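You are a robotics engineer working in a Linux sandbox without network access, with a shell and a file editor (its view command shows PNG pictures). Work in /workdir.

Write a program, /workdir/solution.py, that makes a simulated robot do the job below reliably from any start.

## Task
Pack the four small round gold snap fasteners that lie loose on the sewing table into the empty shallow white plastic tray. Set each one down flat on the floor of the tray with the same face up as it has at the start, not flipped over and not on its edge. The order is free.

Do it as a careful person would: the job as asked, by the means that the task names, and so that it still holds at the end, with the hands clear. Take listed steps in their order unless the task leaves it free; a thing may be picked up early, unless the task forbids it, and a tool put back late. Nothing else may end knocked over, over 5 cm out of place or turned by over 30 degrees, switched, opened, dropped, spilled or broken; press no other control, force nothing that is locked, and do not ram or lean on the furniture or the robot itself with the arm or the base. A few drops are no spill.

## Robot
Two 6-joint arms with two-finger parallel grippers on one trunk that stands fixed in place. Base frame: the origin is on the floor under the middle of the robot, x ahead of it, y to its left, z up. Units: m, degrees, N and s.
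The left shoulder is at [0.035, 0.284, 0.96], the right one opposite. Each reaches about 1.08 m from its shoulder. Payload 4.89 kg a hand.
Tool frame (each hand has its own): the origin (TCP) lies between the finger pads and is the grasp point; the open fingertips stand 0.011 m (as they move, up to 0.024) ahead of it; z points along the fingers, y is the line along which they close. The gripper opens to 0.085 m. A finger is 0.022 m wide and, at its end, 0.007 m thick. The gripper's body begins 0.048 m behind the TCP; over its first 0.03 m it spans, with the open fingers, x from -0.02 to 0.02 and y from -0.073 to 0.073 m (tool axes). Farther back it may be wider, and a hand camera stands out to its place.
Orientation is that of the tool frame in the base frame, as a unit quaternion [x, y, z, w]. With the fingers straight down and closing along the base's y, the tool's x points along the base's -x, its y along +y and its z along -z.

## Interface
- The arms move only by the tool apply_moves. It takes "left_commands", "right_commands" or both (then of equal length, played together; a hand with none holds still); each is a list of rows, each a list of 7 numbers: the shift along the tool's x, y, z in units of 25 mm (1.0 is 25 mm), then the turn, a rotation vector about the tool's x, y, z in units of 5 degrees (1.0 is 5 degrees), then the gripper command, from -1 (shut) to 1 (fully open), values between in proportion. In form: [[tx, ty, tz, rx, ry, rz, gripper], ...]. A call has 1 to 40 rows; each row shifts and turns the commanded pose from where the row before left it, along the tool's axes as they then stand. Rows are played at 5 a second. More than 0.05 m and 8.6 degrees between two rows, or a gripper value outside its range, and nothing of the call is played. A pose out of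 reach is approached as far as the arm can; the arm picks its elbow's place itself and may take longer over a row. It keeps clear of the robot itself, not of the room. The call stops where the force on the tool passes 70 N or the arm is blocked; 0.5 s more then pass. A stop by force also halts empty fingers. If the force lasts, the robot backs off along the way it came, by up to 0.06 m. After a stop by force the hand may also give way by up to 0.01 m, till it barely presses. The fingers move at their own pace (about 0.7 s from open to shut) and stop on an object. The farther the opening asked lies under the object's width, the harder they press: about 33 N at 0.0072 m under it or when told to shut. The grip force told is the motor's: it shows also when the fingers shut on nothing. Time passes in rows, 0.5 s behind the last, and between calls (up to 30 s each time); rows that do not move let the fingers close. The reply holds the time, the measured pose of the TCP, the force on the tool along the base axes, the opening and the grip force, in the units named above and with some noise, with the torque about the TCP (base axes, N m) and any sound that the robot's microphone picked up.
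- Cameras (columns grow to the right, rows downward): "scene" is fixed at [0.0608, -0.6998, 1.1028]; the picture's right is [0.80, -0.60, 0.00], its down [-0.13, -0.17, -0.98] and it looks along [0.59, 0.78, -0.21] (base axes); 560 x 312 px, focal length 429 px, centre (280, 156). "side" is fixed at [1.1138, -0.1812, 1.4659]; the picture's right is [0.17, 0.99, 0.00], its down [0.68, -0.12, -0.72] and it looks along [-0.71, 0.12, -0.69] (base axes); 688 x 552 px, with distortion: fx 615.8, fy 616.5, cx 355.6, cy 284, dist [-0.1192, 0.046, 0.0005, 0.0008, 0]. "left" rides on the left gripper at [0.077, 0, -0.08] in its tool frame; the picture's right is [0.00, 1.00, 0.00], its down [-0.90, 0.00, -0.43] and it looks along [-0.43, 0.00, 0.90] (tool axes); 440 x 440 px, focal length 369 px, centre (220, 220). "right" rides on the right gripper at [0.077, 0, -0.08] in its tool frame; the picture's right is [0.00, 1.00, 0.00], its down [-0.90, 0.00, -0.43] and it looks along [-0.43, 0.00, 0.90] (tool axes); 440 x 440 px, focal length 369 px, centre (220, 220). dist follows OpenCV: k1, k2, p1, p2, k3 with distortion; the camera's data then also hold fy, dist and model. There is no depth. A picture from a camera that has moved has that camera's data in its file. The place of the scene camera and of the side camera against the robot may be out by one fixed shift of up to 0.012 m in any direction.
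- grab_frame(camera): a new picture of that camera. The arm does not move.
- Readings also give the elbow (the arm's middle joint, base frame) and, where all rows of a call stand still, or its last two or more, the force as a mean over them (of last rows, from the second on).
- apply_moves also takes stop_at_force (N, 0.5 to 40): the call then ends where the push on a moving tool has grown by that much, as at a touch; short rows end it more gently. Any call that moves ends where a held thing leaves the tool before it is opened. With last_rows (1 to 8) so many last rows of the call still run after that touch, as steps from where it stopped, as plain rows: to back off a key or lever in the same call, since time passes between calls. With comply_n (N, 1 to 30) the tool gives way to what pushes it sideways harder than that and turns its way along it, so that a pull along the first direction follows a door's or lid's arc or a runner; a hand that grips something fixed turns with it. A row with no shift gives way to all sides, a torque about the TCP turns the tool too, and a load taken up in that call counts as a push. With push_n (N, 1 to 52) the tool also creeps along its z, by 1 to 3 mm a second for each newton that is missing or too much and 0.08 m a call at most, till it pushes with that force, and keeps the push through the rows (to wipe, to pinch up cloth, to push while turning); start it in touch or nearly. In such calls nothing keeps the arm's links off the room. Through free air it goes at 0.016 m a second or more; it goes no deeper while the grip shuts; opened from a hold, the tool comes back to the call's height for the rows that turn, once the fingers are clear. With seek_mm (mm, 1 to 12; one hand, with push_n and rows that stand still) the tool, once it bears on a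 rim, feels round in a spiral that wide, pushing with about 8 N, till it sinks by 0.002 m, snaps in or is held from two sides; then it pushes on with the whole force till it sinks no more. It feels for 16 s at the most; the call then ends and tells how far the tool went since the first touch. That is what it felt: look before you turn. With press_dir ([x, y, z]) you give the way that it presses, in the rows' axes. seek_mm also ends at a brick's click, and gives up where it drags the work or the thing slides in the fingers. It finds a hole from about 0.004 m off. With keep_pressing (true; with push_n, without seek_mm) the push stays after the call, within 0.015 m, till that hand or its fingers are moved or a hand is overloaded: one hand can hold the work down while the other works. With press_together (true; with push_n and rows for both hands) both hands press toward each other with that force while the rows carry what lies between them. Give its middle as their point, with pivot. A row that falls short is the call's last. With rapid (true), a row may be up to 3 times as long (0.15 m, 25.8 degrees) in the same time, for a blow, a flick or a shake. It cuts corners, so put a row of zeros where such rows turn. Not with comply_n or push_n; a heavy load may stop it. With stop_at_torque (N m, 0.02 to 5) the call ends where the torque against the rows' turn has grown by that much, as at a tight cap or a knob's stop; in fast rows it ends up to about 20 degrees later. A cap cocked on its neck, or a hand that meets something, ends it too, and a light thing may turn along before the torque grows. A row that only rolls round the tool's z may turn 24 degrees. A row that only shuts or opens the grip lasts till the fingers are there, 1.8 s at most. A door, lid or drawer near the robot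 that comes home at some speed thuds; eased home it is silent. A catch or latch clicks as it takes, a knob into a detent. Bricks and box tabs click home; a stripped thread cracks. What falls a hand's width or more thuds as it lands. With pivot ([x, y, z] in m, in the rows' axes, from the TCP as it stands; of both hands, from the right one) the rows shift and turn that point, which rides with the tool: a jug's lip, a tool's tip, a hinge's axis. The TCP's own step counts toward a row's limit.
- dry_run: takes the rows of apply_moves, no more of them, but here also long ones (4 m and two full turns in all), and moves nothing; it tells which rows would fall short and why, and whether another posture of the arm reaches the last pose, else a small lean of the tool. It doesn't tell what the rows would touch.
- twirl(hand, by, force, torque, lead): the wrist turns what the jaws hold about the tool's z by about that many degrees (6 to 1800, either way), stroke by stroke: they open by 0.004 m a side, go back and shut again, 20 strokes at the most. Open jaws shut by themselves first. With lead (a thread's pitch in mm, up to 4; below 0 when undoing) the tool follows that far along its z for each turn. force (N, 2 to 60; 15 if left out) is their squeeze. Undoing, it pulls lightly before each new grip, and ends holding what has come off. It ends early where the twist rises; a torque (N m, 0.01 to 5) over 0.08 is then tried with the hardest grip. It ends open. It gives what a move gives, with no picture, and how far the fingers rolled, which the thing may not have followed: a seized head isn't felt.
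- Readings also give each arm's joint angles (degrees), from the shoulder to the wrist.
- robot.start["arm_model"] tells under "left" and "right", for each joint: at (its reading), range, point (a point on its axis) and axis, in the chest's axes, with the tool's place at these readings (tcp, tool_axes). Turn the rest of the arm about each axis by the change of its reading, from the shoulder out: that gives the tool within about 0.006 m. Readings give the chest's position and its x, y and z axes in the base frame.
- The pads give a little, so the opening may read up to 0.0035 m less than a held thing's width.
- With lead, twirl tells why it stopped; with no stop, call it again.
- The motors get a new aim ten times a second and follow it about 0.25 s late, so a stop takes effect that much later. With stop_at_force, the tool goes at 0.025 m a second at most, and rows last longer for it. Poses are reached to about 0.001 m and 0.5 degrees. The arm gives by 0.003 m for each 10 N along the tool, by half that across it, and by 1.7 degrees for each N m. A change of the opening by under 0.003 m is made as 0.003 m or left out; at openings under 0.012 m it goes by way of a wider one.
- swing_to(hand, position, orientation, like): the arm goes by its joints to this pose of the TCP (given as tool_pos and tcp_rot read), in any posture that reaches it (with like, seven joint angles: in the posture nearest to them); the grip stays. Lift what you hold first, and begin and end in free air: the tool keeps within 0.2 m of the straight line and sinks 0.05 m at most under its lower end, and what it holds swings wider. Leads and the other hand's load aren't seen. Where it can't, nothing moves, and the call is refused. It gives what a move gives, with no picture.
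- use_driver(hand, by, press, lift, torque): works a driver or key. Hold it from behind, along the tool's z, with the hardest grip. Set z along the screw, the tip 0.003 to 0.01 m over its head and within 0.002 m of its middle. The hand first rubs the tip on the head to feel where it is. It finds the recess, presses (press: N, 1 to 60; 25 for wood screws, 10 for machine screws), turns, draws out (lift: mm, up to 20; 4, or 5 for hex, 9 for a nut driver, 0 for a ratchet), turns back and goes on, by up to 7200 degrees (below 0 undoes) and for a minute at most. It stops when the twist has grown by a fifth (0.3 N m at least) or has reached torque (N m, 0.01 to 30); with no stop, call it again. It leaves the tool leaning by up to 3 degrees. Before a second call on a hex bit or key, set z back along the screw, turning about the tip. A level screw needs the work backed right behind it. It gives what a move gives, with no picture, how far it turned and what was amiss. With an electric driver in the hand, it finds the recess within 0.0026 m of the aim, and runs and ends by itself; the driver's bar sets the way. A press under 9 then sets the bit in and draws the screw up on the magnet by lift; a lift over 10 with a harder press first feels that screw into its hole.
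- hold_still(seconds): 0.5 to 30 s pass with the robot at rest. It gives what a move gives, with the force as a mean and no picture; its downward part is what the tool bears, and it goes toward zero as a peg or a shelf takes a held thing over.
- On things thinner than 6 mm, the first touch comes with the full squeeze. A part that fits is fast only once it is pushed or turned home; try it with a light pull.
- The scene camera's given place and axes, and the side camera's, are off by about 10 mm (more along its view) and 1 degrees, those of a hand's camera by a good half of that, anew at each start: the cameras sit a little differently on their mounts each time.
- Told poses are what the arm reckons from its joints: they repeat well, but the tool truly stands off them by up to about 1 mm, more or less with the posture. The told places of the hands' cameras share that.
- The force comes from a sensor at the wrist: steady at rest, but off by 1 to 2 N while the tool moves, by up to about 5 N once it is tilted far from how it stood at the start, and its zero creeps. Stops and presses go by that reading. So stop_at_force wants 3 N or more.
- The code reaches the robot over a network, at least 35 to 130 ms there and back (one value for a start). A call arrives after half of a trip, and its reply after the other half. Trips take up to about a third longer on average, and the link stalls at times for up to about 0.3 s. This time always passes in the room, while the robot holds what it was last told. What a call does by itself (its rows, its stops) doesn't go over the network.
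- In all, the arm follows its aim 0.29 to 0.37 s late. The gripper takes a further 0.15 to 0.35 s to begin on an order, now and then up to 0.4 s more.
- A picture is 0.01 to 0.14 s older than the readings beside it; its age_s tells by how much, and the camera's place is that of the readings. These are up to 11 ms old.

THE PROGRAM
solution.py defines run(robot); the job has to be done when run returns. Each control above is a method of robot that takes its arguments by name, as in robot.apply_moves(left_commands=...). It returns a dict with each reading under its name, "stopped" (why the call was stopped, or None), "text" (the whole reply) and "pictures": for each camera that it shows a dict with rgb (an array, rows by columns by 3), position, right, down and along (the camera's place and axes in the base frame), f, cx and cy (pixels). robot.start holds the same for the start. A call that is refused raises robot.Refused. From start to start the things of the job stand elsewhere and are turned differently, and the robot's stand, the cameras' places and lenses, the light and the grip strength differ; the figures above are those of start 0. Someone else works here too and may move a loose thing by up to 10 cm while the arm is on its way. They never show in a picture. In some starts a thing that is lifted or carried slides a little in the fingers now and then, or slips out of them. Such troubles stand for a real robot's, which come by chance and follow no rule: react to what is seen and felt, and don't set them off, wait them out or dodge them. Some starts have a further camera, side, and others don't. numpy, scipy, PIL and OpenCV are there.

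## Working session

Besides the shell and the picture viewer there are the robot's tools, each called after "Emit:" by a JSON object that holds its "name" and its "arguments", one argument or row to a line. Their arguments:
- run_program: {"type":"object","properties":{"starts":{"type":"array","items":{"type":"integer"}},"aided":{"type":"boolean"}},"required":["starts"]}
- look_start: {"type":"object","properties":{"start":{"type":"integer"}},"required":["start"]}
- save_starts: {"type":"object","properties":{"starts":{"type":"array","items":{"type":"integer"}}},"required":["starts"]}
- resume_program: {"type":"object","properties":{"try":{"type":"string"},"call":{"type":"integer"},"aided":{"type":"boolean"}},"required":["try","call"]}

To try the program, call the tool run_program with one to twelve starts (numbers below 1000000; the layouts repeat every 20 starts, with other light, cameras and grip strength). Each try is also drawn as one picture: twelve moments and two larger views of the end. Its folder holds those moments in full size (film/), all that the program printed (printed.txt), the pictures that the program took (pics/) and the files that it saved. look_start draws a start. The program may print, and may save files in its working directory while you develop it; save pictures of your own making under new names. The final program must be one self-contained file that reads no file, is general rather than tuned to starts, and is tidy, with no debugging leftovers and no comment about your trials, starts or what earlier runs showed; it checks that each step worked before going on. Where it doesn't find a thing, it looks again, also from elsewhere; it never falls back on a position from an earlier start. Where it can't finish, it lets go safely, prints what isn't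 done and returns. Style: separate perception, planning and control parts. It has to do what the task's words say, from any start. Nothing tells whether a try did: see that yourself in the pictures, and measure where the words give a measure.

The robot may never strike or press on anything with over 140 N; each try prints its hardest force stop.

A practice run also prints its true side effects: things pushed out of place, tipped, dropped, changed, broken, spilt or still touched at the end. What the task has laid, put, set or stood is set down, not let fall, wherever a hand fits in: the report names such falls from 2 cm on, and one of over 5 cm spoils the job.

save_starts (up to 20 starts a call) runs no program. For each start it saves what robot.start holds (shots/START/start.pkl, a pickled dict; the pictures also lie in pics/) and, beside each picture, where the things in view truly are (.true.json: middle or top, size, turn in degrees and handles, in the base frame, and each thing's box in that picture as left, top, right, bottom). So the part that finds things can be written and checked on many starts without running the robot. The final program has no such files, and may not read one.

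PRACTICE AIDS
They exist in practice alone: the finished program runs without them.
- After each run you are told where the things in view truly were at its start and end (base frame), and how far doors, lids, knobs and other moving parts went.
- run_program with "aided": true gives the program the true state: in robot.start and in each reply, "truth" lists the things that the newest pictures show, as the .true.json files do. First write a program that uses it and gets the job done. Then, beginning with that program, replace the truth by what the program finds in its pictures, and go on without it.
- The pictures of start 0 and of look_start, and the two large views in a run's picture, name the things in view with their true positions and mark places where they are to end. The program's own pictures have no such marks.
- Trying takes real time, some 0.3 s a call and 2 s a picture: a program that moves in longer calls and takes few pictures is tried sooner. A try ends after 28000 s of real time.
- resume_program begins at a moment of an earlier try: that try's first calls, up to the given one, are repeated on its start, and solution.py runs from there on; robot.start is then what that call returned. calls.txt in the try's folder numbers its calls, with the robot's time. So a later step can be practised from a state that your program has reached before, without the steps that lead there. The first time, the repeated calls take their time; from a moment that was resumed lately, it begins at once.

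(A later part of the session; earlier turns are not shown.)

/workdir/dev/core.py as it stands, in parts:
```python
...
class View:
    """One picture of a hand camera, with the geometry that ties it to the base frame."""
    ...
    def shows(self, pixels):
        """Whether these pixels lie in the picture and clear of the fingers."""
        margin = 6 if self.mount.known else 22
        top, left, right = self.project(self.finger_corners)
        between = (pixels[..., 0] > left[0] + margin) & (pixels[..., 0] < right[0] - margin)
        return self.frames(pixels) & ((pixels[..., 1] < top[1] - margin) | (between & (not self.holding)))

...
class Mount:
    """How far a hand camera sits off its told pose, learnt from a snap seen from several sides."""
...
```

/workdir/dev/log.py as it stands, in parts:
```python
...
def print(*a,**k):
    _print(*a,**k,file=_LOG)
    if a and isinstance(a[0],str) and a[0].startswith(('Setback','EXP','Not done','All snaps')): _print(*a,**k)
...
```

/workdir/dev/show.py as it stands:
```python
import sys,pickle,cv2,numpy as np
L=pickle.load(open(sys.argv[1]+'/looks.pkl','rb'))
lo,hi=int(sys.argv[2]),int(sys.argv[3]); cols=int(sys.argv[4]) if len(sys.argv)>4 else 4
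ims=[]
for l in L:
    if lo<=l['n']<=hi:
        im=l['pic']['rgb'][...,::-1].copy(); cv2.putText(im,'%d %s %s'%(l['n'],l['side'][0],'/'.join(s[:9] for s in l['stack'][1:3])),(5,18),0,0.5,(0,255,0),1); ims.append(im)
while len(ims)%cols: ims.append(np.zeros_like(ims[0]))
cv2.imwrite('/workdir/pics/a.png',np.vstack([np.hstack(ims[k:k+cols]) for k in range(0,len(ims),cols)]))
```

```bash
cd /workdir && awk '$1>=48 && $1<=100 && $1 ~ /^[0-9]+$/ {p=1} $1 ~ /^[0-9]+$/ && $1>100 {p=0} p' runs/006_start1/log.txt | cut -c1-215
```

```text
48 93.8 right 2 [0.7176, -0.3357, 0.8244] gap 0.03 0.1 F [-0.4, 0.1, 0.1]  
49 96.0 right 6 [0.7176, -0.3357, 0.8244] gap 0.0147 23.7 F [-0.2, -0.1, 0.0]  
50 98.1 right 7 [0.7174, -0.3356, 0.8696] gap 0.0147 23.7 F [-0.3, -0.3, -0.4]  
    plan_place -> Spot(0.6736,0.0212 yaw -7.5 lean 0 room 0.0146)
51 102.8 right 20 [0.6736, 0.0207, 0.8698] gap 0.014 23.9 F [0.3, 0.0, 0.2]  
52 look right ['put_in_tray', 'advance', 'work'] s(0.674,0.020,0.848 t0) s(0.712,0.011,0.806 t0) s(0.650,0.128,0.802 t0) s(0.743,0.349,0.802 t0) p(0.685,-0.011,0.817 t0)
    fit_tray -> Tray(0.6828,-0.0092 72.5 seen 0.31 sup 1.00 weak 1.00)
    find_snaps -> []
53 105.0 right 7 [0.6735, 0.0206, 0.835] gap 0.0 19.2 F [0.1, 0.0, 0.7] stopped in row 7 (right hand): the held thing left the tool; the comma 
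54 107.3 right 6 [0.6735, 0.0206, 0.8351] gap 0.03 0.1 F [0.2, 0.1, 0.4]  
55 108.6 right 3 [0.6732, 0.0208, 0.8715] gap 0.03 0.1 F [0.0, 0.2, 0.3]  
56 110.1 right 4 [0.6735, 0.0195, 0.953] gap 0.03 0.1 F [0.2, -0.1, 0.2]  
57 look right ['look_at', 'search', 'check_hold'] s(0.676,0.026,0.806 t0) s(0.712,0.011,0.806 t0) s(0.650,0.128,0.802 t0) s(0.743,0.349,0.802 t0) p(0.685,-0.011,0.817 t0)
    find_snaps -> [S(0.7117,0.0114 c0.82), S(0.6750,0.0270 c0.73), S(0.6501,0.1286 c1.15)]
Setback: a snap slipped out of the fingers
58 111.5 right 3 [0.6623, -0.0109, 0.9938] gap 0.03 0.2 F [-0.1, -0.1, -0.1]  
59 look right ['look_at_tray', 'work', 'run'] s(0.676,0.026,0.806 t0) s(0.712,0.011,0.806 t0) s(0.650,0.128,0.802 t0) s(0.743,0.349,0.802 t0) p(0.685,-0.011,0.817 t0)
    find_tray -> Tray(0.6831,-0.0097 73.0 seen 0.94 sup 1.00 weak 1.00)
    find_snaps -> [S(0.7117,0.0111 c0.75), S(0.6750,0.0270 c0.65), S(0.6501,0.1284 c1.12)]
60 113.0 right 3 [0.6747, 0.0263, 0.953] gap 0.03 0.0 F [0.0, 0.0, 0.1]  
61 look right ['sight', 'examine', 'advance'] s(0.676,0.026,0.806 t0) s(0.712,0.011,0.806 t0) s(0.650,0.128,0.802 t0) s(0.743,0.349,0.802 t0) p(0.685,-0.011,0.817 t0)
    find_snaps -> [S(0.7117,0.0110 c0.83), S(0.6750,0.0268 c0.75), S(0.6501,0.1287 c1.16)]
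    plan_grasp -> Spot(0.6750,0.0268 yaw -15.0 lean 0 room 0.0091)
62 114.6 right 4 [0.6746, 0.0261, 0.8708] gap 0.03 0.0 F [0.1, 0.1, 0.0]  
63 look right ['sight', 'examine', 'advance'] s(0.676,0.026,0.806 t0) s(0.712,0.011,0.806 t0) s(0.650,0.128,0.802 t0) s(0.743,0.349,0.802 t0) p(0.685,-0.011,0.817 t0)
    find_snaps -> [S(0.7118,0.0113 c0.96), S(0.6752,0.0269 c0.85)]
    find_attitude -> Att(on its edge 0.6699,0.0280 stud -180 misfit 0.186 relief 0.144)
64 118.1 right 13 [0.6745, 0.026, 0.871] gap 0.03 0.1 F [-0.3, 0.4, 0.0]  
65 look right ['sight', 'examine', 'advance'] s(0.676,0.026,0.806 t0) s(0.712,0.011,0.806 t0) s(0.650,0.128,0.802 t0) s(0.743,0.349,0.802 t0) p(0.685,-0.011,0.817 t0)
    find_snaps -> [S(0.7123,0.0131 c0.69), S(0.6757,0.0274 c0.90)]
66 123.9 right 25 [0.6746, 0.0264, 0.871] gap 0.03 0.2 F [-0.1, 0.2, 0.2]  
67 look right ['sight', 'examine', 'advance'] s(0.676,0.026,0.806 t0) s(0.712,0.011,0.806 t0) s(0.650,0.128,0.802 t0) s(0.743,0.349,0.802 t0) p(0.685,-0.011,0.817 t0)
    find_snaps -> [S(0.7111,0.0109 c0.95), S(0.6748,0.0268 c0.89)]
    find_attitude -> Att(stud up 0.6755,0.0270 stud 0 misfit 0.203 relief 0.108)
    find_attitude -> Att(stud up 0.6756,0.0268 stud 0 misfit 0.224 relief 0.108)
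    plan_grasp -> Spot(0.6756,0.0268 yaw -15.0 lean 0 room 0.0089)
68 127.7 right 13 [0.6749, 0.0258, 0.8712] gap 0.03 0.1 F [-0.1, 0.3, 0.1]  
69 129.8 right 7 [0.6751, 0.0259, 0.8369] gap 0.03 0.1 F [-0.5, 0.3, 0.4]  
70 132.4 right 14 [0.6747, 0.0259, 0.8273] gap 0.03 0.4 F [-0.3, 0.2, 0.9] stopped in row 10 (right hand): the force on the tool changed by as mu 
71 133.5 right 2 [0.6746, 0.026, 0.8283] gap 0.03 0.1 F [-0.1, 0.3, 0.3]  
72 135.8 right 6 [0.6746, 0.0261, 0.8283] gap 0.014 23.5 F [-0.2, 0.2, 0.0]  
73 137.9 right 7 [0.6746, 0.026, 0.8691] gap 0.014 23.7 F [0.1, 0.6, -0.3]  
    plan_place -> Spot(0.6738,0.0213 yaw -7.5 lean 0 room 0.0145)
74 139.2 right 3 [0.6739, 0.0213, 0.869] gap 0.014 23.4 F [-0.2, 0.2, 0.1]  
75 look right ['put_in_tray', 'advance', 'work'] s(0.675,0.021,0.845 t0) s(0.712,0.011,0.806 t0) s(0.650,0.128,0.802 t0) s(0.743,0.349,0.802 t0) p(0.685,-0.011,0.817 t0)
    fit_tray -> Tray(0.6834,-0.0090 72.8 seen 0.31 sup 1.00 weak 1.00)
    find_snaps -> []
76 141.4 right 7 [0.6741, 0.0215, 0.8347] gap 0.014 24.1 F [-0.1, -0.1, 0.4]  
77 143.0 right 11 [0.6741, 0.0215, 0.8322] gap 0.0 19.1 F [0.1, -0.2, 3.0] stopped in row 5 (right hand): the force on the tool changed by as muc 
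78 145.2 right 6 [0.6741, 0.0215, 0.8318] gap 0.03 0.0 F [0.0, 0.1, 1.7]  
79 146.7 right 4 [0.6736, 0.0214, 0.8699] gap 0.03 0.0 F [0.4, 0.1, -0.1]  
80 148.2 right 4 [0.6735, 0.0201, 0.9523] gap 0.03 0.0 F [-0.2, 0.5, -0.1]  
81 look right ['look_at', 'search', 'check_hold'] s(0.681,0.046,0.806 t0) s(0.716,0.030,0.806 t0) s(0.650,0.128,0.802 t0) s(0.743,0.349,0.802 t0) p(0.689,0.010,0.817 t0)
    find_snaps -> [S(0.7153,0.0306 c0.82), S(0.6796,0.0459 c0.72), S(0.6504,0.1280 c1.14)]
Setback: a snap slipped out of the fingers
82 149.4 right 2 [0.679, 0.0445, 0.9517] gap 0.03 0.0 F [-0.7, -0.3, -0.1]  
83 look right ['sight', 'examine', 'advance'] s(0.681,0.046,0.806 t0) s(0.716,0.030,0.806 t0) s(0.650,0.128,0.802 t0) s(0.743,0.349,0.802 t0) p(0.689,0.010,0.817 t0)
    find_snaps -> [S(0.7158,0.0309 c0.83), S(0.6800,0.0461 c0.73), S(0.6505,0.1286 c1.13)]
    plan_grasp -> Spot(0.6800,0.0461 yaw 30.0 lean 0 room -0.0058)
84 151.7 right 7 [0.6796, 0.0457, 0.8702] gap 0.03 0.0 F [-0.2, 0.0, 0.2]  
85 look right ['sight', 'examine', 'advance'] s(0.681,0.046,0.806 t0) s(0.716,0.030,0.806 t0) s(0.650,0.128,0.802 t0) s(0.743,0.349,0.802 t0) p(0.689,0.010,0.817 t0)
    find_snaps -> [S(0.7138,0.0292 c0.62), S(0.6502,0.1283 c1.14), S(0.6797,0.0462 c0.85)]
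    find_attitude -> Att(on its edge 0.6748,0.0442 stud -174 misfit 0.224 relief 0.120)
86 155.1 right 13 [0.6801, 0.0457, 0.8703] gap 0.03 0.1 F [-0.1, -0.1, -0.1]  
87 look right ['sight', 'examine', 'advance'] s(0.681,0.046,0.806 t0) s(0.716,0.030,0.806 t0) s(0.650,0.128,0.802 t0) s(0.743,0.349,0.802 t0) p(0.689,0.010,0.817 t0)
    find_snaps -> [S(0.7151,0.0312 c0.93), S(0.6798,0.0462 c0.82), S(0.6503,0.1284 c1.08)]
88 160.9 right 25 [0.68, 0.0455, 0.8704] gap 0.03 0.1 F [-0.2, 0.3, 0.0]  
89 look right ['sight', 'examine', 'advance'] s(0.681,0.046,0.806 t0) s(0.716,0.030,0.806 t0) s(0.650,0.128,0.802 t0) s(0.743,0.349,0.802 t0) p(0.689,0.010,0.817 t0)
    find_snaps -> [S(0.6798,0.0460 c0.91), S(0.7148,0.0308 c0.94)]
    find_attitude -> Att(stud up 0.6800,0.0463 stud 0 misfit 0.240 relief 0.118)
    find_attitude -> Att(stud up 0.6800,0.0463 stud 0 misfit 0.236 relief 0.118)
    plan_grasp -> Spot(0.6800,0.0463 yaw 30.0 lean 0 room -0.0059)
90 166.0 right 19 [0.6634, -0.0105, 0.9922] gap 0.03 0.0 F [-0.3, 0.5, 0.2]  
91 look right ['look_at_tray', 'work', 'run'] s(0.681,0.046,0.806 t0) s(0.716,0.030,0.806 t0) s(0.650,0.128,0.802 t0) s(0.743,0.349,0.802 t0) p(0.689,0.010,0.817 t0)
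    find_tray -> None
92 look right ['look_at_tray', 'work', 'run'] s(0.681,0.046,0.806 t0) s(0.716,0.030,0.806 t0) s(0.650,0.128,0.802 t0) s(0.743,0.349,0.802 t0) p(0.689,0.010,0.817 t0)
    find_tray -> None
93 167.8 right 4 [0.6631, -0.0106, 1.0514] gap 0.03 0.0 F [-0.3, 0.5, 0.4]  
94 look right ['look_at_tray', 'work', 'run'] s(0.681,0.046,0.806 t0) s(0.716,0.030,0.806 t0) s(0.650,0.128,0.802 t0) s(0.743,0.349,0.802 t0) p(0.689,0.010,0.817 t0)
    find_tray -> Tray(0.6873,0.0108 72.1 seen 1.00 sup 1.00 weak 1.00)
    find_snaps -> [S(0.7154,0.0306 c0.67), S(0.6796,0.0461 c0.59), S(0.6504,0.1281 c1.04)]
95 169.9 right 6 [0.7156, 0.0294, 0.9517] gap 0.03 0.0 F [-0.6, 0.1, 0.3]  
96 look right ['sight', 'examine', 'advance'] s(0.681,0.046,0.806 t0) s(0.716,0.030,0.806 t0) s(0.650,0.128,0.802 t0) s(0.743,0.349,0.802 t0) p(0.689,0.010,0.817 t0)
    find_snaps -> [S(0.7157,0.0308 c0.84), S(0.6802,0.0462 c0.79), S(0.6504,0.1284 c1.11)]
    plan_grasp -> Spot(0.7157,0.0308 yaw -15.0 lean 0 room 0.0137)
97 171.5 right 4 [0.716, 0.0294, 0.8701] gap 0.03 0.0 F [-0.1, 0.2, 0.3]  
98 look right ['sight', 'examine', 'advance'] s(0.681,0.046,0.806 t0) s(0.716,0.030,0.806 t0) s(0.650,0.128,0.802 t0) s(0.743,0.349,0.802 t0) p(0.689,0.010,0.817 t0)
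    find_snaps -> [S(0.7155,0.0309 c0.92), S(0.6803,0.0461 c0.85)]
    find_attitude -> Att(stud up 0.7158,0.0309 stud 0 misfit 0.151 relief 0.126)
    find_attitude -> Att(stud up 0.7158,0.0309 stud 0 misfit 0.148 relief 0.126)
    plan_grasp -> Spot(0.7158,0.0309 yaw -15.0 lean 0 room 0.0136)
99 173.9 right 7 [0.716, 0.03, 0.8359] gap 0.03 0.1 F [-0.1, 0.0, 0.8]  
100 176.4 right 14 [0.7161, 0.0301, 0.8272] gap 0.03 0.4 F [0.0, 0.1, 1.4] stopped in row 10 (right hand): the force on the tool changed by as mu 
```

```bash
cd /workdir && awk '$1>=84 && $1 ~ /^[0-9]+$/ {p=1} $1 ~ /^[0-9]+$/ && $1>127 {p=0} p' runs/006_start6/log.txt | cut -c1-215
```

```text
84 look left ['sight', 'examine', 'advance'] s(0.558,-0.044,0.802 t0) s(0.688,0.103,0.806 t0) s(0.670,0.046,0.806 t0) s(0.580,0.167,0.802 t0) p(0.664,0.077,0.817 t0)
    find_snaps -> [S(0.5583,-0.0437 c1.10)]
    find_attitude -> Att(stud up 0.5586,-0.0437 stud 0 misfit 0.059 relief 0.112)
    find_attitude -> Att(stud up 0.5586,-0.0437 stud 0 misfit 0.059 relief 0.112)
    plan_grasp -> Spot(0.5586,-0.0437 yaw 0.0 lean 0 room 0.0255)
85 157.8 left 8 [0.5583, -0.0442, 0.8328] gap 0.0299 0.0 F [0.1, -0.4, 0.6]  
86 160.1 left 14 [0.5583, -0.044, 0.8239] gap 0.0299 0.0 F [0.2, 0.2, 1.5] stopped in row 9 (left hand): the force on the tool changed by as much 
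87 161.2 left 2 [0.5584, -0.0441, 0.8246] gap 0.0299 0.1 F [-0.1, 0.1, 0.5]  
88 163.5 left 6 [0.5584, -0.0441, 0.8246] gap 0.0139 26.4 F [0.1, 0.0, 0.7]  
89 165.6 left 7 [0.5582, -0.0441, 0.8689] gap 0.0139 27.2 F [-0.5, -0.2, 0.1]  
    plan_place -> Spot(0.6363,0.0582 yaw -7.5 lean 0 room 0.0135)
90 168.0 left 8 [0.6365, 0.0583, 0.8689] gap 0.0139 26.7 F [0.2, -0.4, 0.3]  
91 look left ['put_in_tray', 'advance', 'work'] s(0.637,0.058,0.847 t0) s(0.688,0.103,0.806 t0) s(0.670,0.046,0.806 t0) s(0.580,0.167,0.802 t0) p(0.664,0.077,0.817 t0)
    fit_tray -> Tray(0.6607,0.0770 71.1 seen 0.35 sup 1.00 weak 1.00)
    find_snaps -> [S(0.6878,0.1047 c1.01)]
92 170.2 left 7 [0.6364, 0.0582, 0.8343] gap 0.0139 26.6 F [0.0, 0.0, 0.8]  
93 172.3 left 11 [0.6364, 0.0584, 0.8287] gap 0.0139 26.6 F [0.6, -0.3, 1.5] stopped in row 8 (left hand): the force on the tool changed by as much 
94 174.6 left 6 [0.6364, 0.0584, 0.8287] gap 0.0241 0.1 F [0.2, -0.3, 0.5]  
95 176.5 left 6 [0.6363, 0.0583, 0.8712] gap 0.0241 0.0 F [-0.1, -0.4, 0.2]  
96 178.1 left 2 [0.6363, 0.0583, 0.8712] gap 0.0299 0.1 F [0.0, -0.3, 0.2]  
97 look left ['set_down', 'put_in_tray', 'advance'] s(0.636,0.058,0.806 t0) s(0.688,0.103,0.806 t0) s(0.670,0.046,0.806 t0) s(0.580,0.167,0.802 t0) p(0.664,0.077,0.817 t0)
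    find_snaps -> [S(0.6866,0.1081 c0.37), S(0.6702,0.0466 c0.99), S(0.6360,0.0584 c0.95)]
Setback: the snap isn't where it was set down
98 179.7 left 4 [0.6362, 0.0582, 0.9134] gap 0.0299 0.1 F [0.4, 0.5, 0.8]  
99 181.6 left 6 [0.5795, 0.1684, 0.9537] gap 0.0299 0.1 F [0.4, -0.5, 1.2]  
100 look left ['sight', 'examine', 'advance'] s(0.636,0.058,0.806 t0) s(0.688,0.103,0.806 t0) s(0.670,0.046,0.806 t0) s(0.580,0.167,0.802 t0) p(0.664,0.077,0.817 t0)
    find_snaps -> [S(0.6719,0.0460 c0.90), S(0.6376,0.0580 c0.89), S(0.5797,0.1666 c1.07)]
    plan_grasp -> Spot(0.5797,0.1666 yaw 0.0 lean 0 room 0.0283)
101 183.2 left 4 [0.5795, 0.1667, 0.8714] gap 0.0299 0.0 F [0.6, -0.1, 1.0]  
102 look left ['sight', 'examine', 'advance'] s(0.636,0.058,0.806 t0) s(0.688,0.103,0.806 t0) s(0.670,0.046,0.806 t0) s(0.580,0.167,0.802 t0) p(0.664,0.077,0.817 t0)
    find_snaps -> [S(0.6699,0.0431 c0.47), S(0.6405,0.0562 c0.58), S(0.5799,0.1665 c1.05)]
    find_attitude -> Att(stud up 0.5802,0.1665 stud 0 misfit 0.038 relief 0.110)
    find_attitude -> Att(stud up 0.5802,0.1666 stud 0 misfit 0.039 relief 0.110)
    plan_grasp -> Spot(0.5802,0.1666 yaw 0.0 lean 0 room 0.0278)
103 184.6 left 2 [0.5802, 0.1663, 0.8717] gap 0.0299 0.1 F [0.0, -0.2, 0.6]  
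104 186.9 left 8 [0.58, 0.1664, 0.8332] gap 0.0299 0.1 F [-0.4, 0.3, 0.2]  
105 189.3 left 14 [0.58, 0.1662, 0.8238] gap 0.0299 0.1 F [-0.2, 0.3, 1.6] stopped in row 9 (left hand): the force on the tool changed by as much 
106 190.4 left 2 [0.58, 0.166, 0.8247] gap 0.0299 0.2 F [0.3, 0.2, 0.8]  
107 192.9 left 6 [0.58, 0.166, 0.8247] gap 0.0139 26.7 F [0.1, -0.1, 1.1]  
108 195.0 left 7 [0.5798, 0.1661, 0.8696] gap 0.0139 27.0 F [0.6, -0.7, -0.3]  
    plan_place -> Spot(0.6524,0.1084 yaw -7.5 lean 0 room 0.0135)
109 196.9 left 6 [0.6523, 0.1085, 0.8695] gap 0.0139 26.9 F [0.4, -0.2, 1.0]  
110 look left ['put_in_tray', 'advance', 'work'] s(0.636,0.058,0.806 t0) s(0.688,0.103,0.806 t0) s(0.670,0.046,0.806 t0) s(0.653,0.108,0.847 t0) p(0.664,0.077,0.817 t0)
    fit_tray -> Tray(0.6626,0.0795 71.1 seen 0.32 sup 1.00 weak 1.00)
    find_snaps -> [S(0.6706,0.0458 c1.00), S(0.6364,0.0576 c0.96)]
111 199.2 left 7 [0.6526, 0.1085, 0.8346] gap 0.0139 26.6 F [0.3, -0.8, 0.8]  
112 201.0 left 11 [0.6527, 0.1083, 0.8289] gap 0.0139 26.6 F [0.4, 0.1, 1.3] stopped in row 6 (left hand): the force on the tool changed by as much 
113 203.3 left 6 [0.6527, 0.1083, 0.8289] gap 0.0241 0.1 F [-0.2, 0.2, 0.7]  
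114 205.2 left 6 [0.6529, 0.1084, 0.8716] gap 0.0241 0.0 F [-0.6, 0.6, 0.1]  
115 206.7 left 2 [0.6529, 0.1084, 0.8716] gap 0.0299 0.0 F [-0.3, 0.5, -0.3]  
116 look left ['set_down', 'put_in_tray', 'advance'] s(0.636,0.058,0.806 t0) s(0.688,0.103,0.806 t0) s(0.670,0.046,0.806 t0) s(0.653,0.108,0.806 t0) p(0.664,0.077,0.817 t0)
    find_snaps -> [S(0.6882,0.1037 c0.99), S(0.6705,0.0456 c1.00), S(0.6525,0.1085 c0.96), S(0.6363,0.0575 c0.96)]
117 look left ['sight', 'examine', 'advance'] s(0.636,0.058,0.806 t0) s(0.688,0.103,0.806 t0) s(0.670,0.046,0.806 t0) s(0.653,0.108,0.806 t0) p(0.664,0.077,0.817 t0)
    find_snaps -> [S(0.6882,0.1037 c0.99), S(0.6705,0.0456 c1.00), S(0.6525,0.1085 c0.96), S(0.6363,0.0575 c0.96)]
    find_attitude -> Att(stud up 0.6528,0.1085 stud 0 misfit 0.099 relief 0.103)
118 209.0 left 6 [0.6422, 0.0799, 0.9927] gap 0.0299 0.0 F [0.0, -0.5, 0.4]  
119 look left ['look_at_tray', 'advance', 'work'] s(0.636,0.058,0.806 t0) s(0.688,0.103,0.806 t0) s(0.670,0.046,0.806 t0) s(0.653,0.108,0.806 t0) p(0.664,0.077,0.817 t0)
    find_tray -> Tray(0.6624,0.0777 71.4 seen 0.84 sup 1.00 weak 1.00)
    find_snaps -> [S(0.6880,0.1041 c0.86), S(0.6706,0.0463 c0.84), S(0.6525,0.1088 c0.86), S(0.6365,0.0581 c0.84)]
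120 210.3 left 2 [0.6424, 0.0779, 0.9931] gap 0.0299 0.2 F [0.0, 0.4, -0.1]  
121 look left ['look_at_tray', 'work', 'run'] s(0.636,0.058,0.806 t0) s(0.688,0.103,0.806 t0) s(0.670,0.046,0.806 t0) s(0.653,0.108,0.806 t0) p(0.664,0.077,0.817 t0)
    find_tray -> Tray(0.6621,0.0779 71.3 seen 0.84 sup 1.00 weak 1.00)
    find_snaps -> [S(0.6879,0.1041 c0.84), S(0.6705,0.0465 c0.84), S(0.6524,0.1089 c0.85), S(0.6363,0.0582 c0.84)]
122 211.8 left 3 [0.6358, 0.0587, 0.9533] gap 0.0299 0.1 F [0.0, 1.0, 0.9]  
123 look left ['sight', 'examine', 'advance'] s(0.636,0.058,0.806 t0) s(0.688,0.103,0.806 t0) s(0.670,0.046,0.806 t0) s(0.653,0.108,0.806 t0) p(0.664,0.077,0.817 t0)
    find_snaps -> [S(0.6877,0.1046 c0.90), S(0.6702,0.0468 c0.87), S(0.6520,0.1092 c0.90), S(0.6361,0.0586 c0.89)]
    plan_grasp -> Spot(0.6361,0.0586 yaw -7.5 lean 0 room 0.0125)
124 213.4 left 4 [0.6361, 0.0586, 0.8711] gap 0.0299 0.1 F [0.0, -0.3, 0.5]  
125 look left ['sight', 'examine', 'advance'] s(0.636,0.058,0.806 t0) s(0.688,0.103,0.806 t0) s(0.670,0.046,0.806 t0) s(0.653,0.108,0.806 t0) p(0.664,0.077,0.817 t0)
    find_snaps -> [S(0.6863,0.1086 c0.30), S(0.6701,0.0467 c0.98), S(0.6519,0.1093 c0.98), S(0.6359,0.0585 c0.95)]
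    find_attitude -> Att(stud up 0.6362,0.0584 stud 0 misfit 0.121 relief 0.112)
    find_attitude -> Att(stud up 0.6362,0.0584 stud 0 misfit 0.118 relief 0.112)
    plan_grasp -> Spot(0.6362,0.0584 yaw -7.5 lean 0 room 0.0127)
126 215.7 left 6 [0.6361, 0.0586, 0.9531] gap 0.0299 0.0 F [0.3, 0.1, 0.6]  
127 220.2 left 19 [0.5, 0.5205, 1.1234] gap 0.0299 0.0 F [0.3, -0.5, 0.6]  
All snaps lie in the tray.
table 0.7993000479997601 [0.026  0.5095] mounts [(array([-3.1425,  1.7267, -2.4638]), array([-0.0317,  0.265 ,  0.1166])), (array([-2.8296,  0.9811,  2.4409]), array([0.0709, 0.2057, 0.0793]))]
```

```bash
cd /workdir && python3 dev/show.py runs/006_start1 59 94 4 && python3 -c "
import cv2;im=cv2.imread('pics/a.png');print(im.shape)"
```

```text
(1760, 1760, 3)
```

View /workdir/pics/a.png

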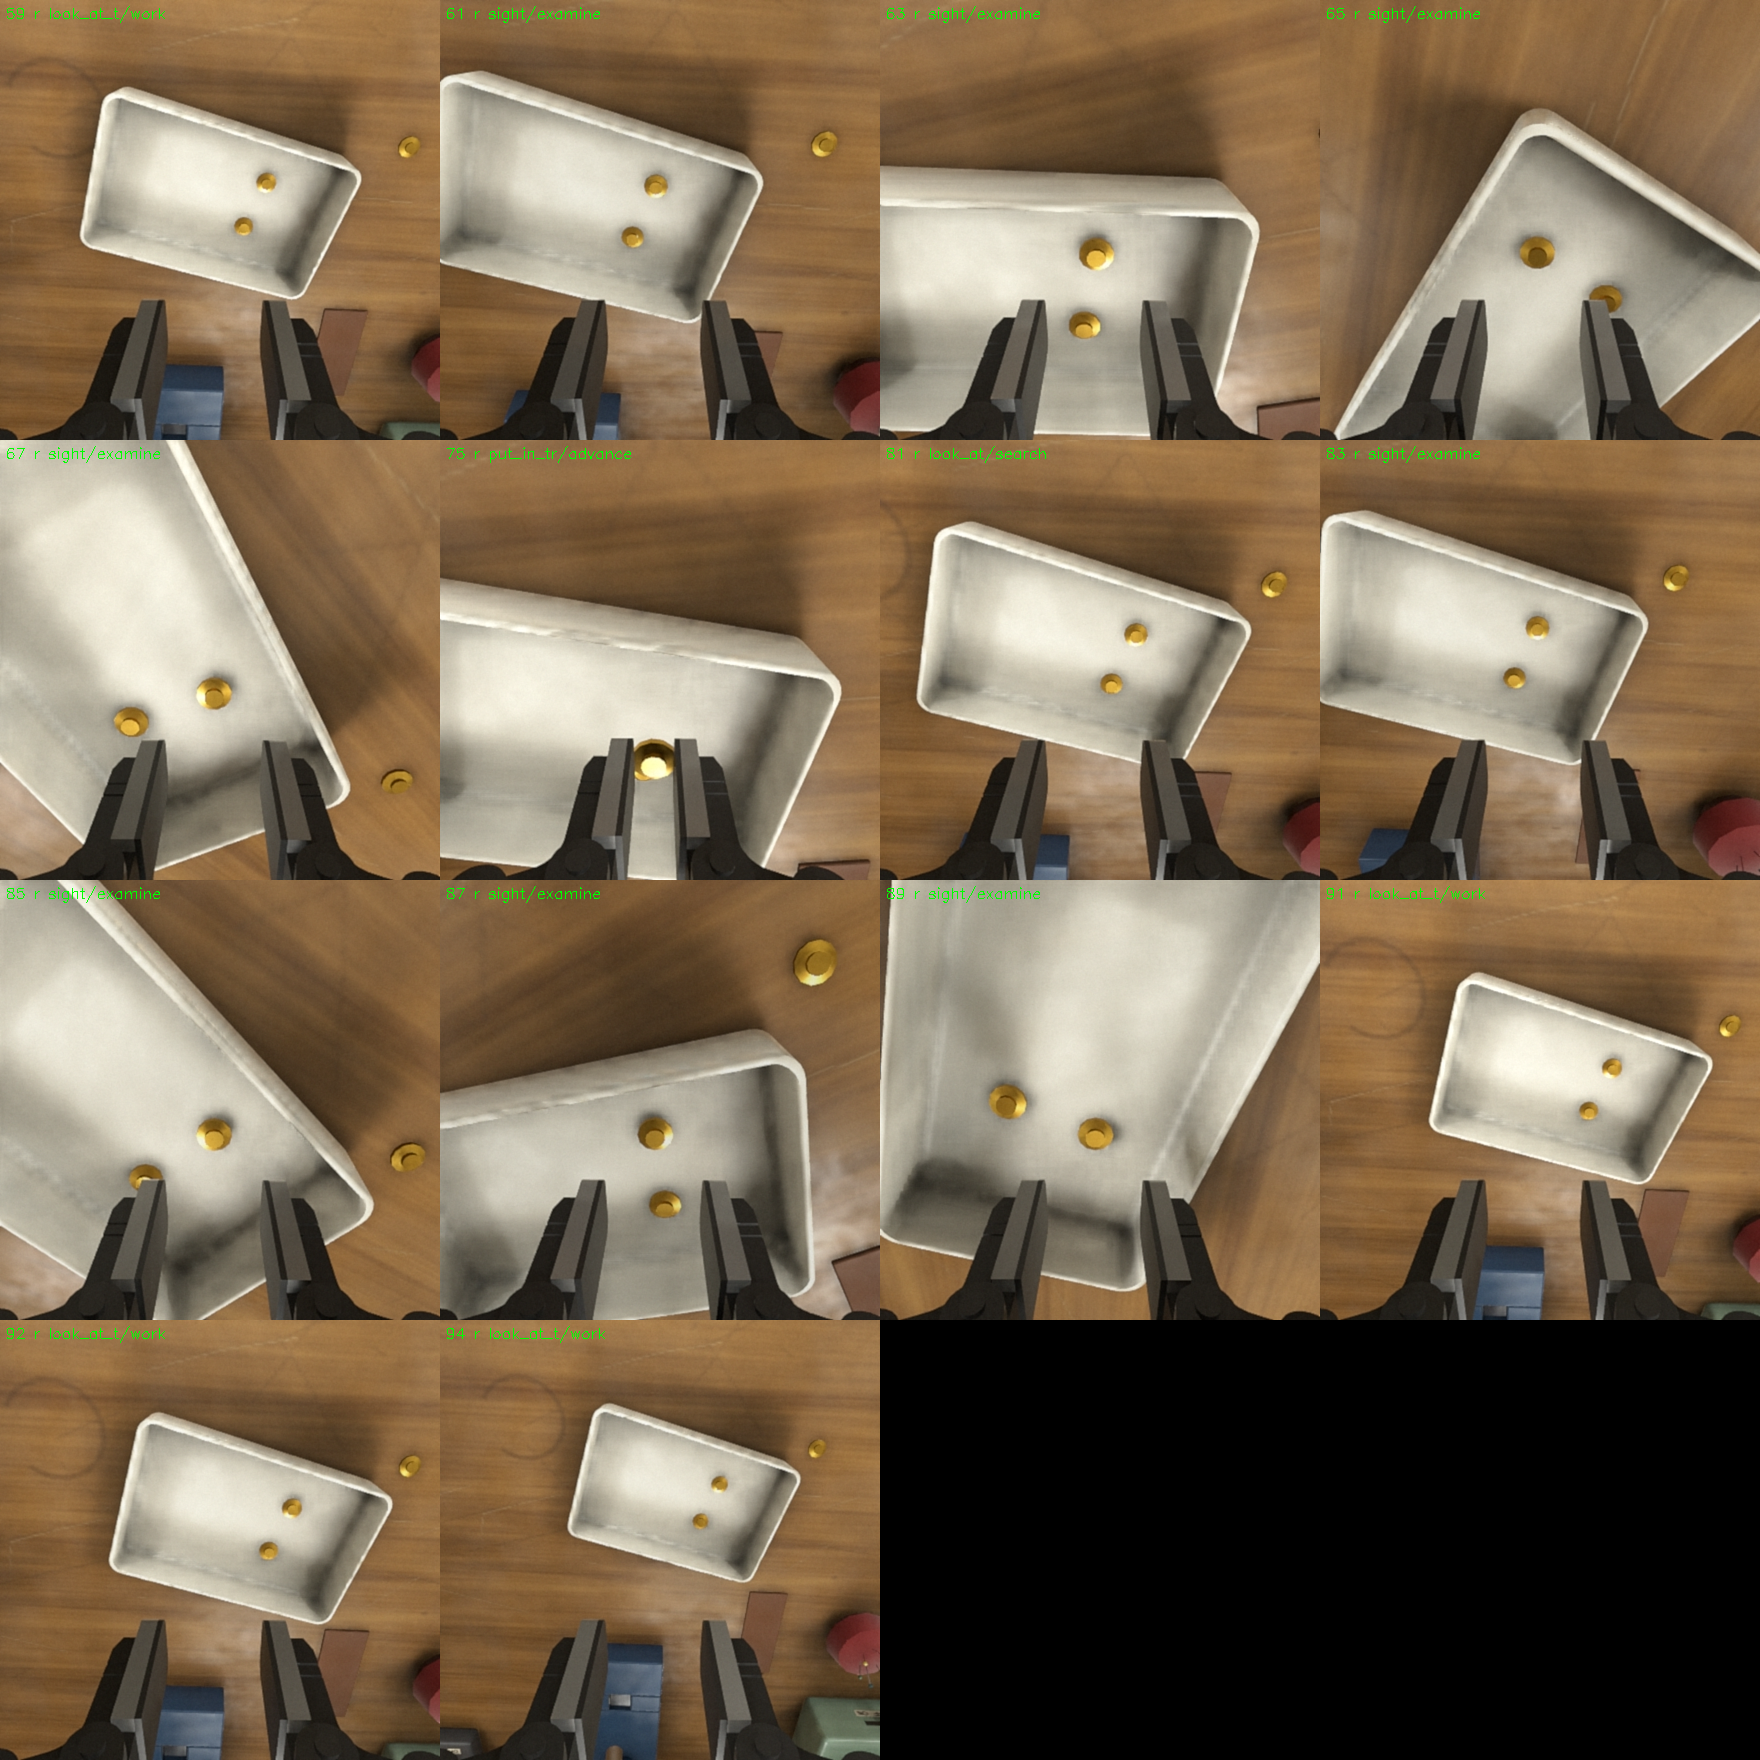

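```bash
cd /workdir && cat > dev/off.py <<'EOF'
"""offline helpers: rebuild views from logged looks"""
import sys,glob,pickle,importlib.util,numpy as np,cv2
from scipy.spatial.transform import Rotation
spec=importlib.util.spec_from_file_location('core','/workdir/dev/core.py'); C=importlib.util.module_from_spec(spec); sys.modules['core']=C; spec.loader.exec_module(C)
class T(C.Table):
    def __init__(s,z,edge): s.z=z; s.edge=edge; s.felt=True
def view(l):
    m=C.Mount(); m.error=l['err']; m.tracks=[1] if l['known'] else []
    return C.View(l['pic'],m,l['tips'],Rotation.from_quat(l['turn']),l['gap'],0.003<l['gap']<0.018)
def looks(pat):
    for d in sorted(glob.glob(pat)):
        try: L=pickle.load(open(d+'/looks.pkl','rb'))
        except FileNotFoundError: continue
        for l in L:
            if 'tips' in l: l['run']=d.split('/')[-1]; yield l
def get(run,n): return [l for l in looks('/workdir/runs/'+run) if l['n']==n][0]
def true_tray(l):
    t=[t for t in l['truth'] if t['name']=='pod tray']
    return t[0] if t else None
EOF
cat > dev/t3.py <<'EOF'
from off import *
ims=[]
for n in (59,91,63,85):
    l=get('006_start1',n); v=view(l)
    rows, columns = np.indices(v.warm.shape)
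    white = (v.shows(np.stack([columns, rows], axis=-1))
             & (v.warm < v.wood_warm - 0.33) & (v.warm > -0.2) & (np.abs(v.yellow + 0.05) < 0.22)
             & (v.blue > np.median(v.blue[v.warm >= v.wood_warm]) + 0.4))
    print(n,v.wood_warm,true_tray(l))
    g=lambda a:cv2.cvtColor(np.clip(a*255,0,255).astype(np.uint8),cv2.COLOR_GRAY2BGR)
    ims.append(np.hstack([g(white*1.0),g(v.yellow+0.3),g(v.warm/1.5),g(v.gold)]))
cv2.imwrite('/workdir/pics/a.png',np.vstack(ims))
EOF
cd dev && python3 t3.py
```

```text
59 0.755366 {'name': 'pod tray', 'centre': [0.685, -0.011, 0.817], 'size': [0.17, 0.11, 0.035], 'yaw': 73.0, 'tilt': 0, 'foot_top_z': [0.8, 0.835]}
91 0.7613393 {'name': 'pod tray', 'centre': [0.689, 0.01, 0.817], 'size': [0.17, 0.11, 0.035], 'yaw': 72.0, 'tilt': 0, 'foot_top_z': [0.8, 0.835]}
63 0.71394265 {'name': 'pod tray', 'centre': [0.685, -0.011, 0.817], 'size': [0.17, 0.11, 0.035], 'yaw': 73.0, 'tilt': 0, 'foot_top_z': [0.8, 0.835]}
85 0.7119669 {'name': 'pod tray', 'centre': [0.689, 0.01, 0.817], 'size': [0.17, 0.11, 0.035], 'yaw': 72.0, 'tilt': 0, 'foot_top_z': [0.8, 0.835]}
```

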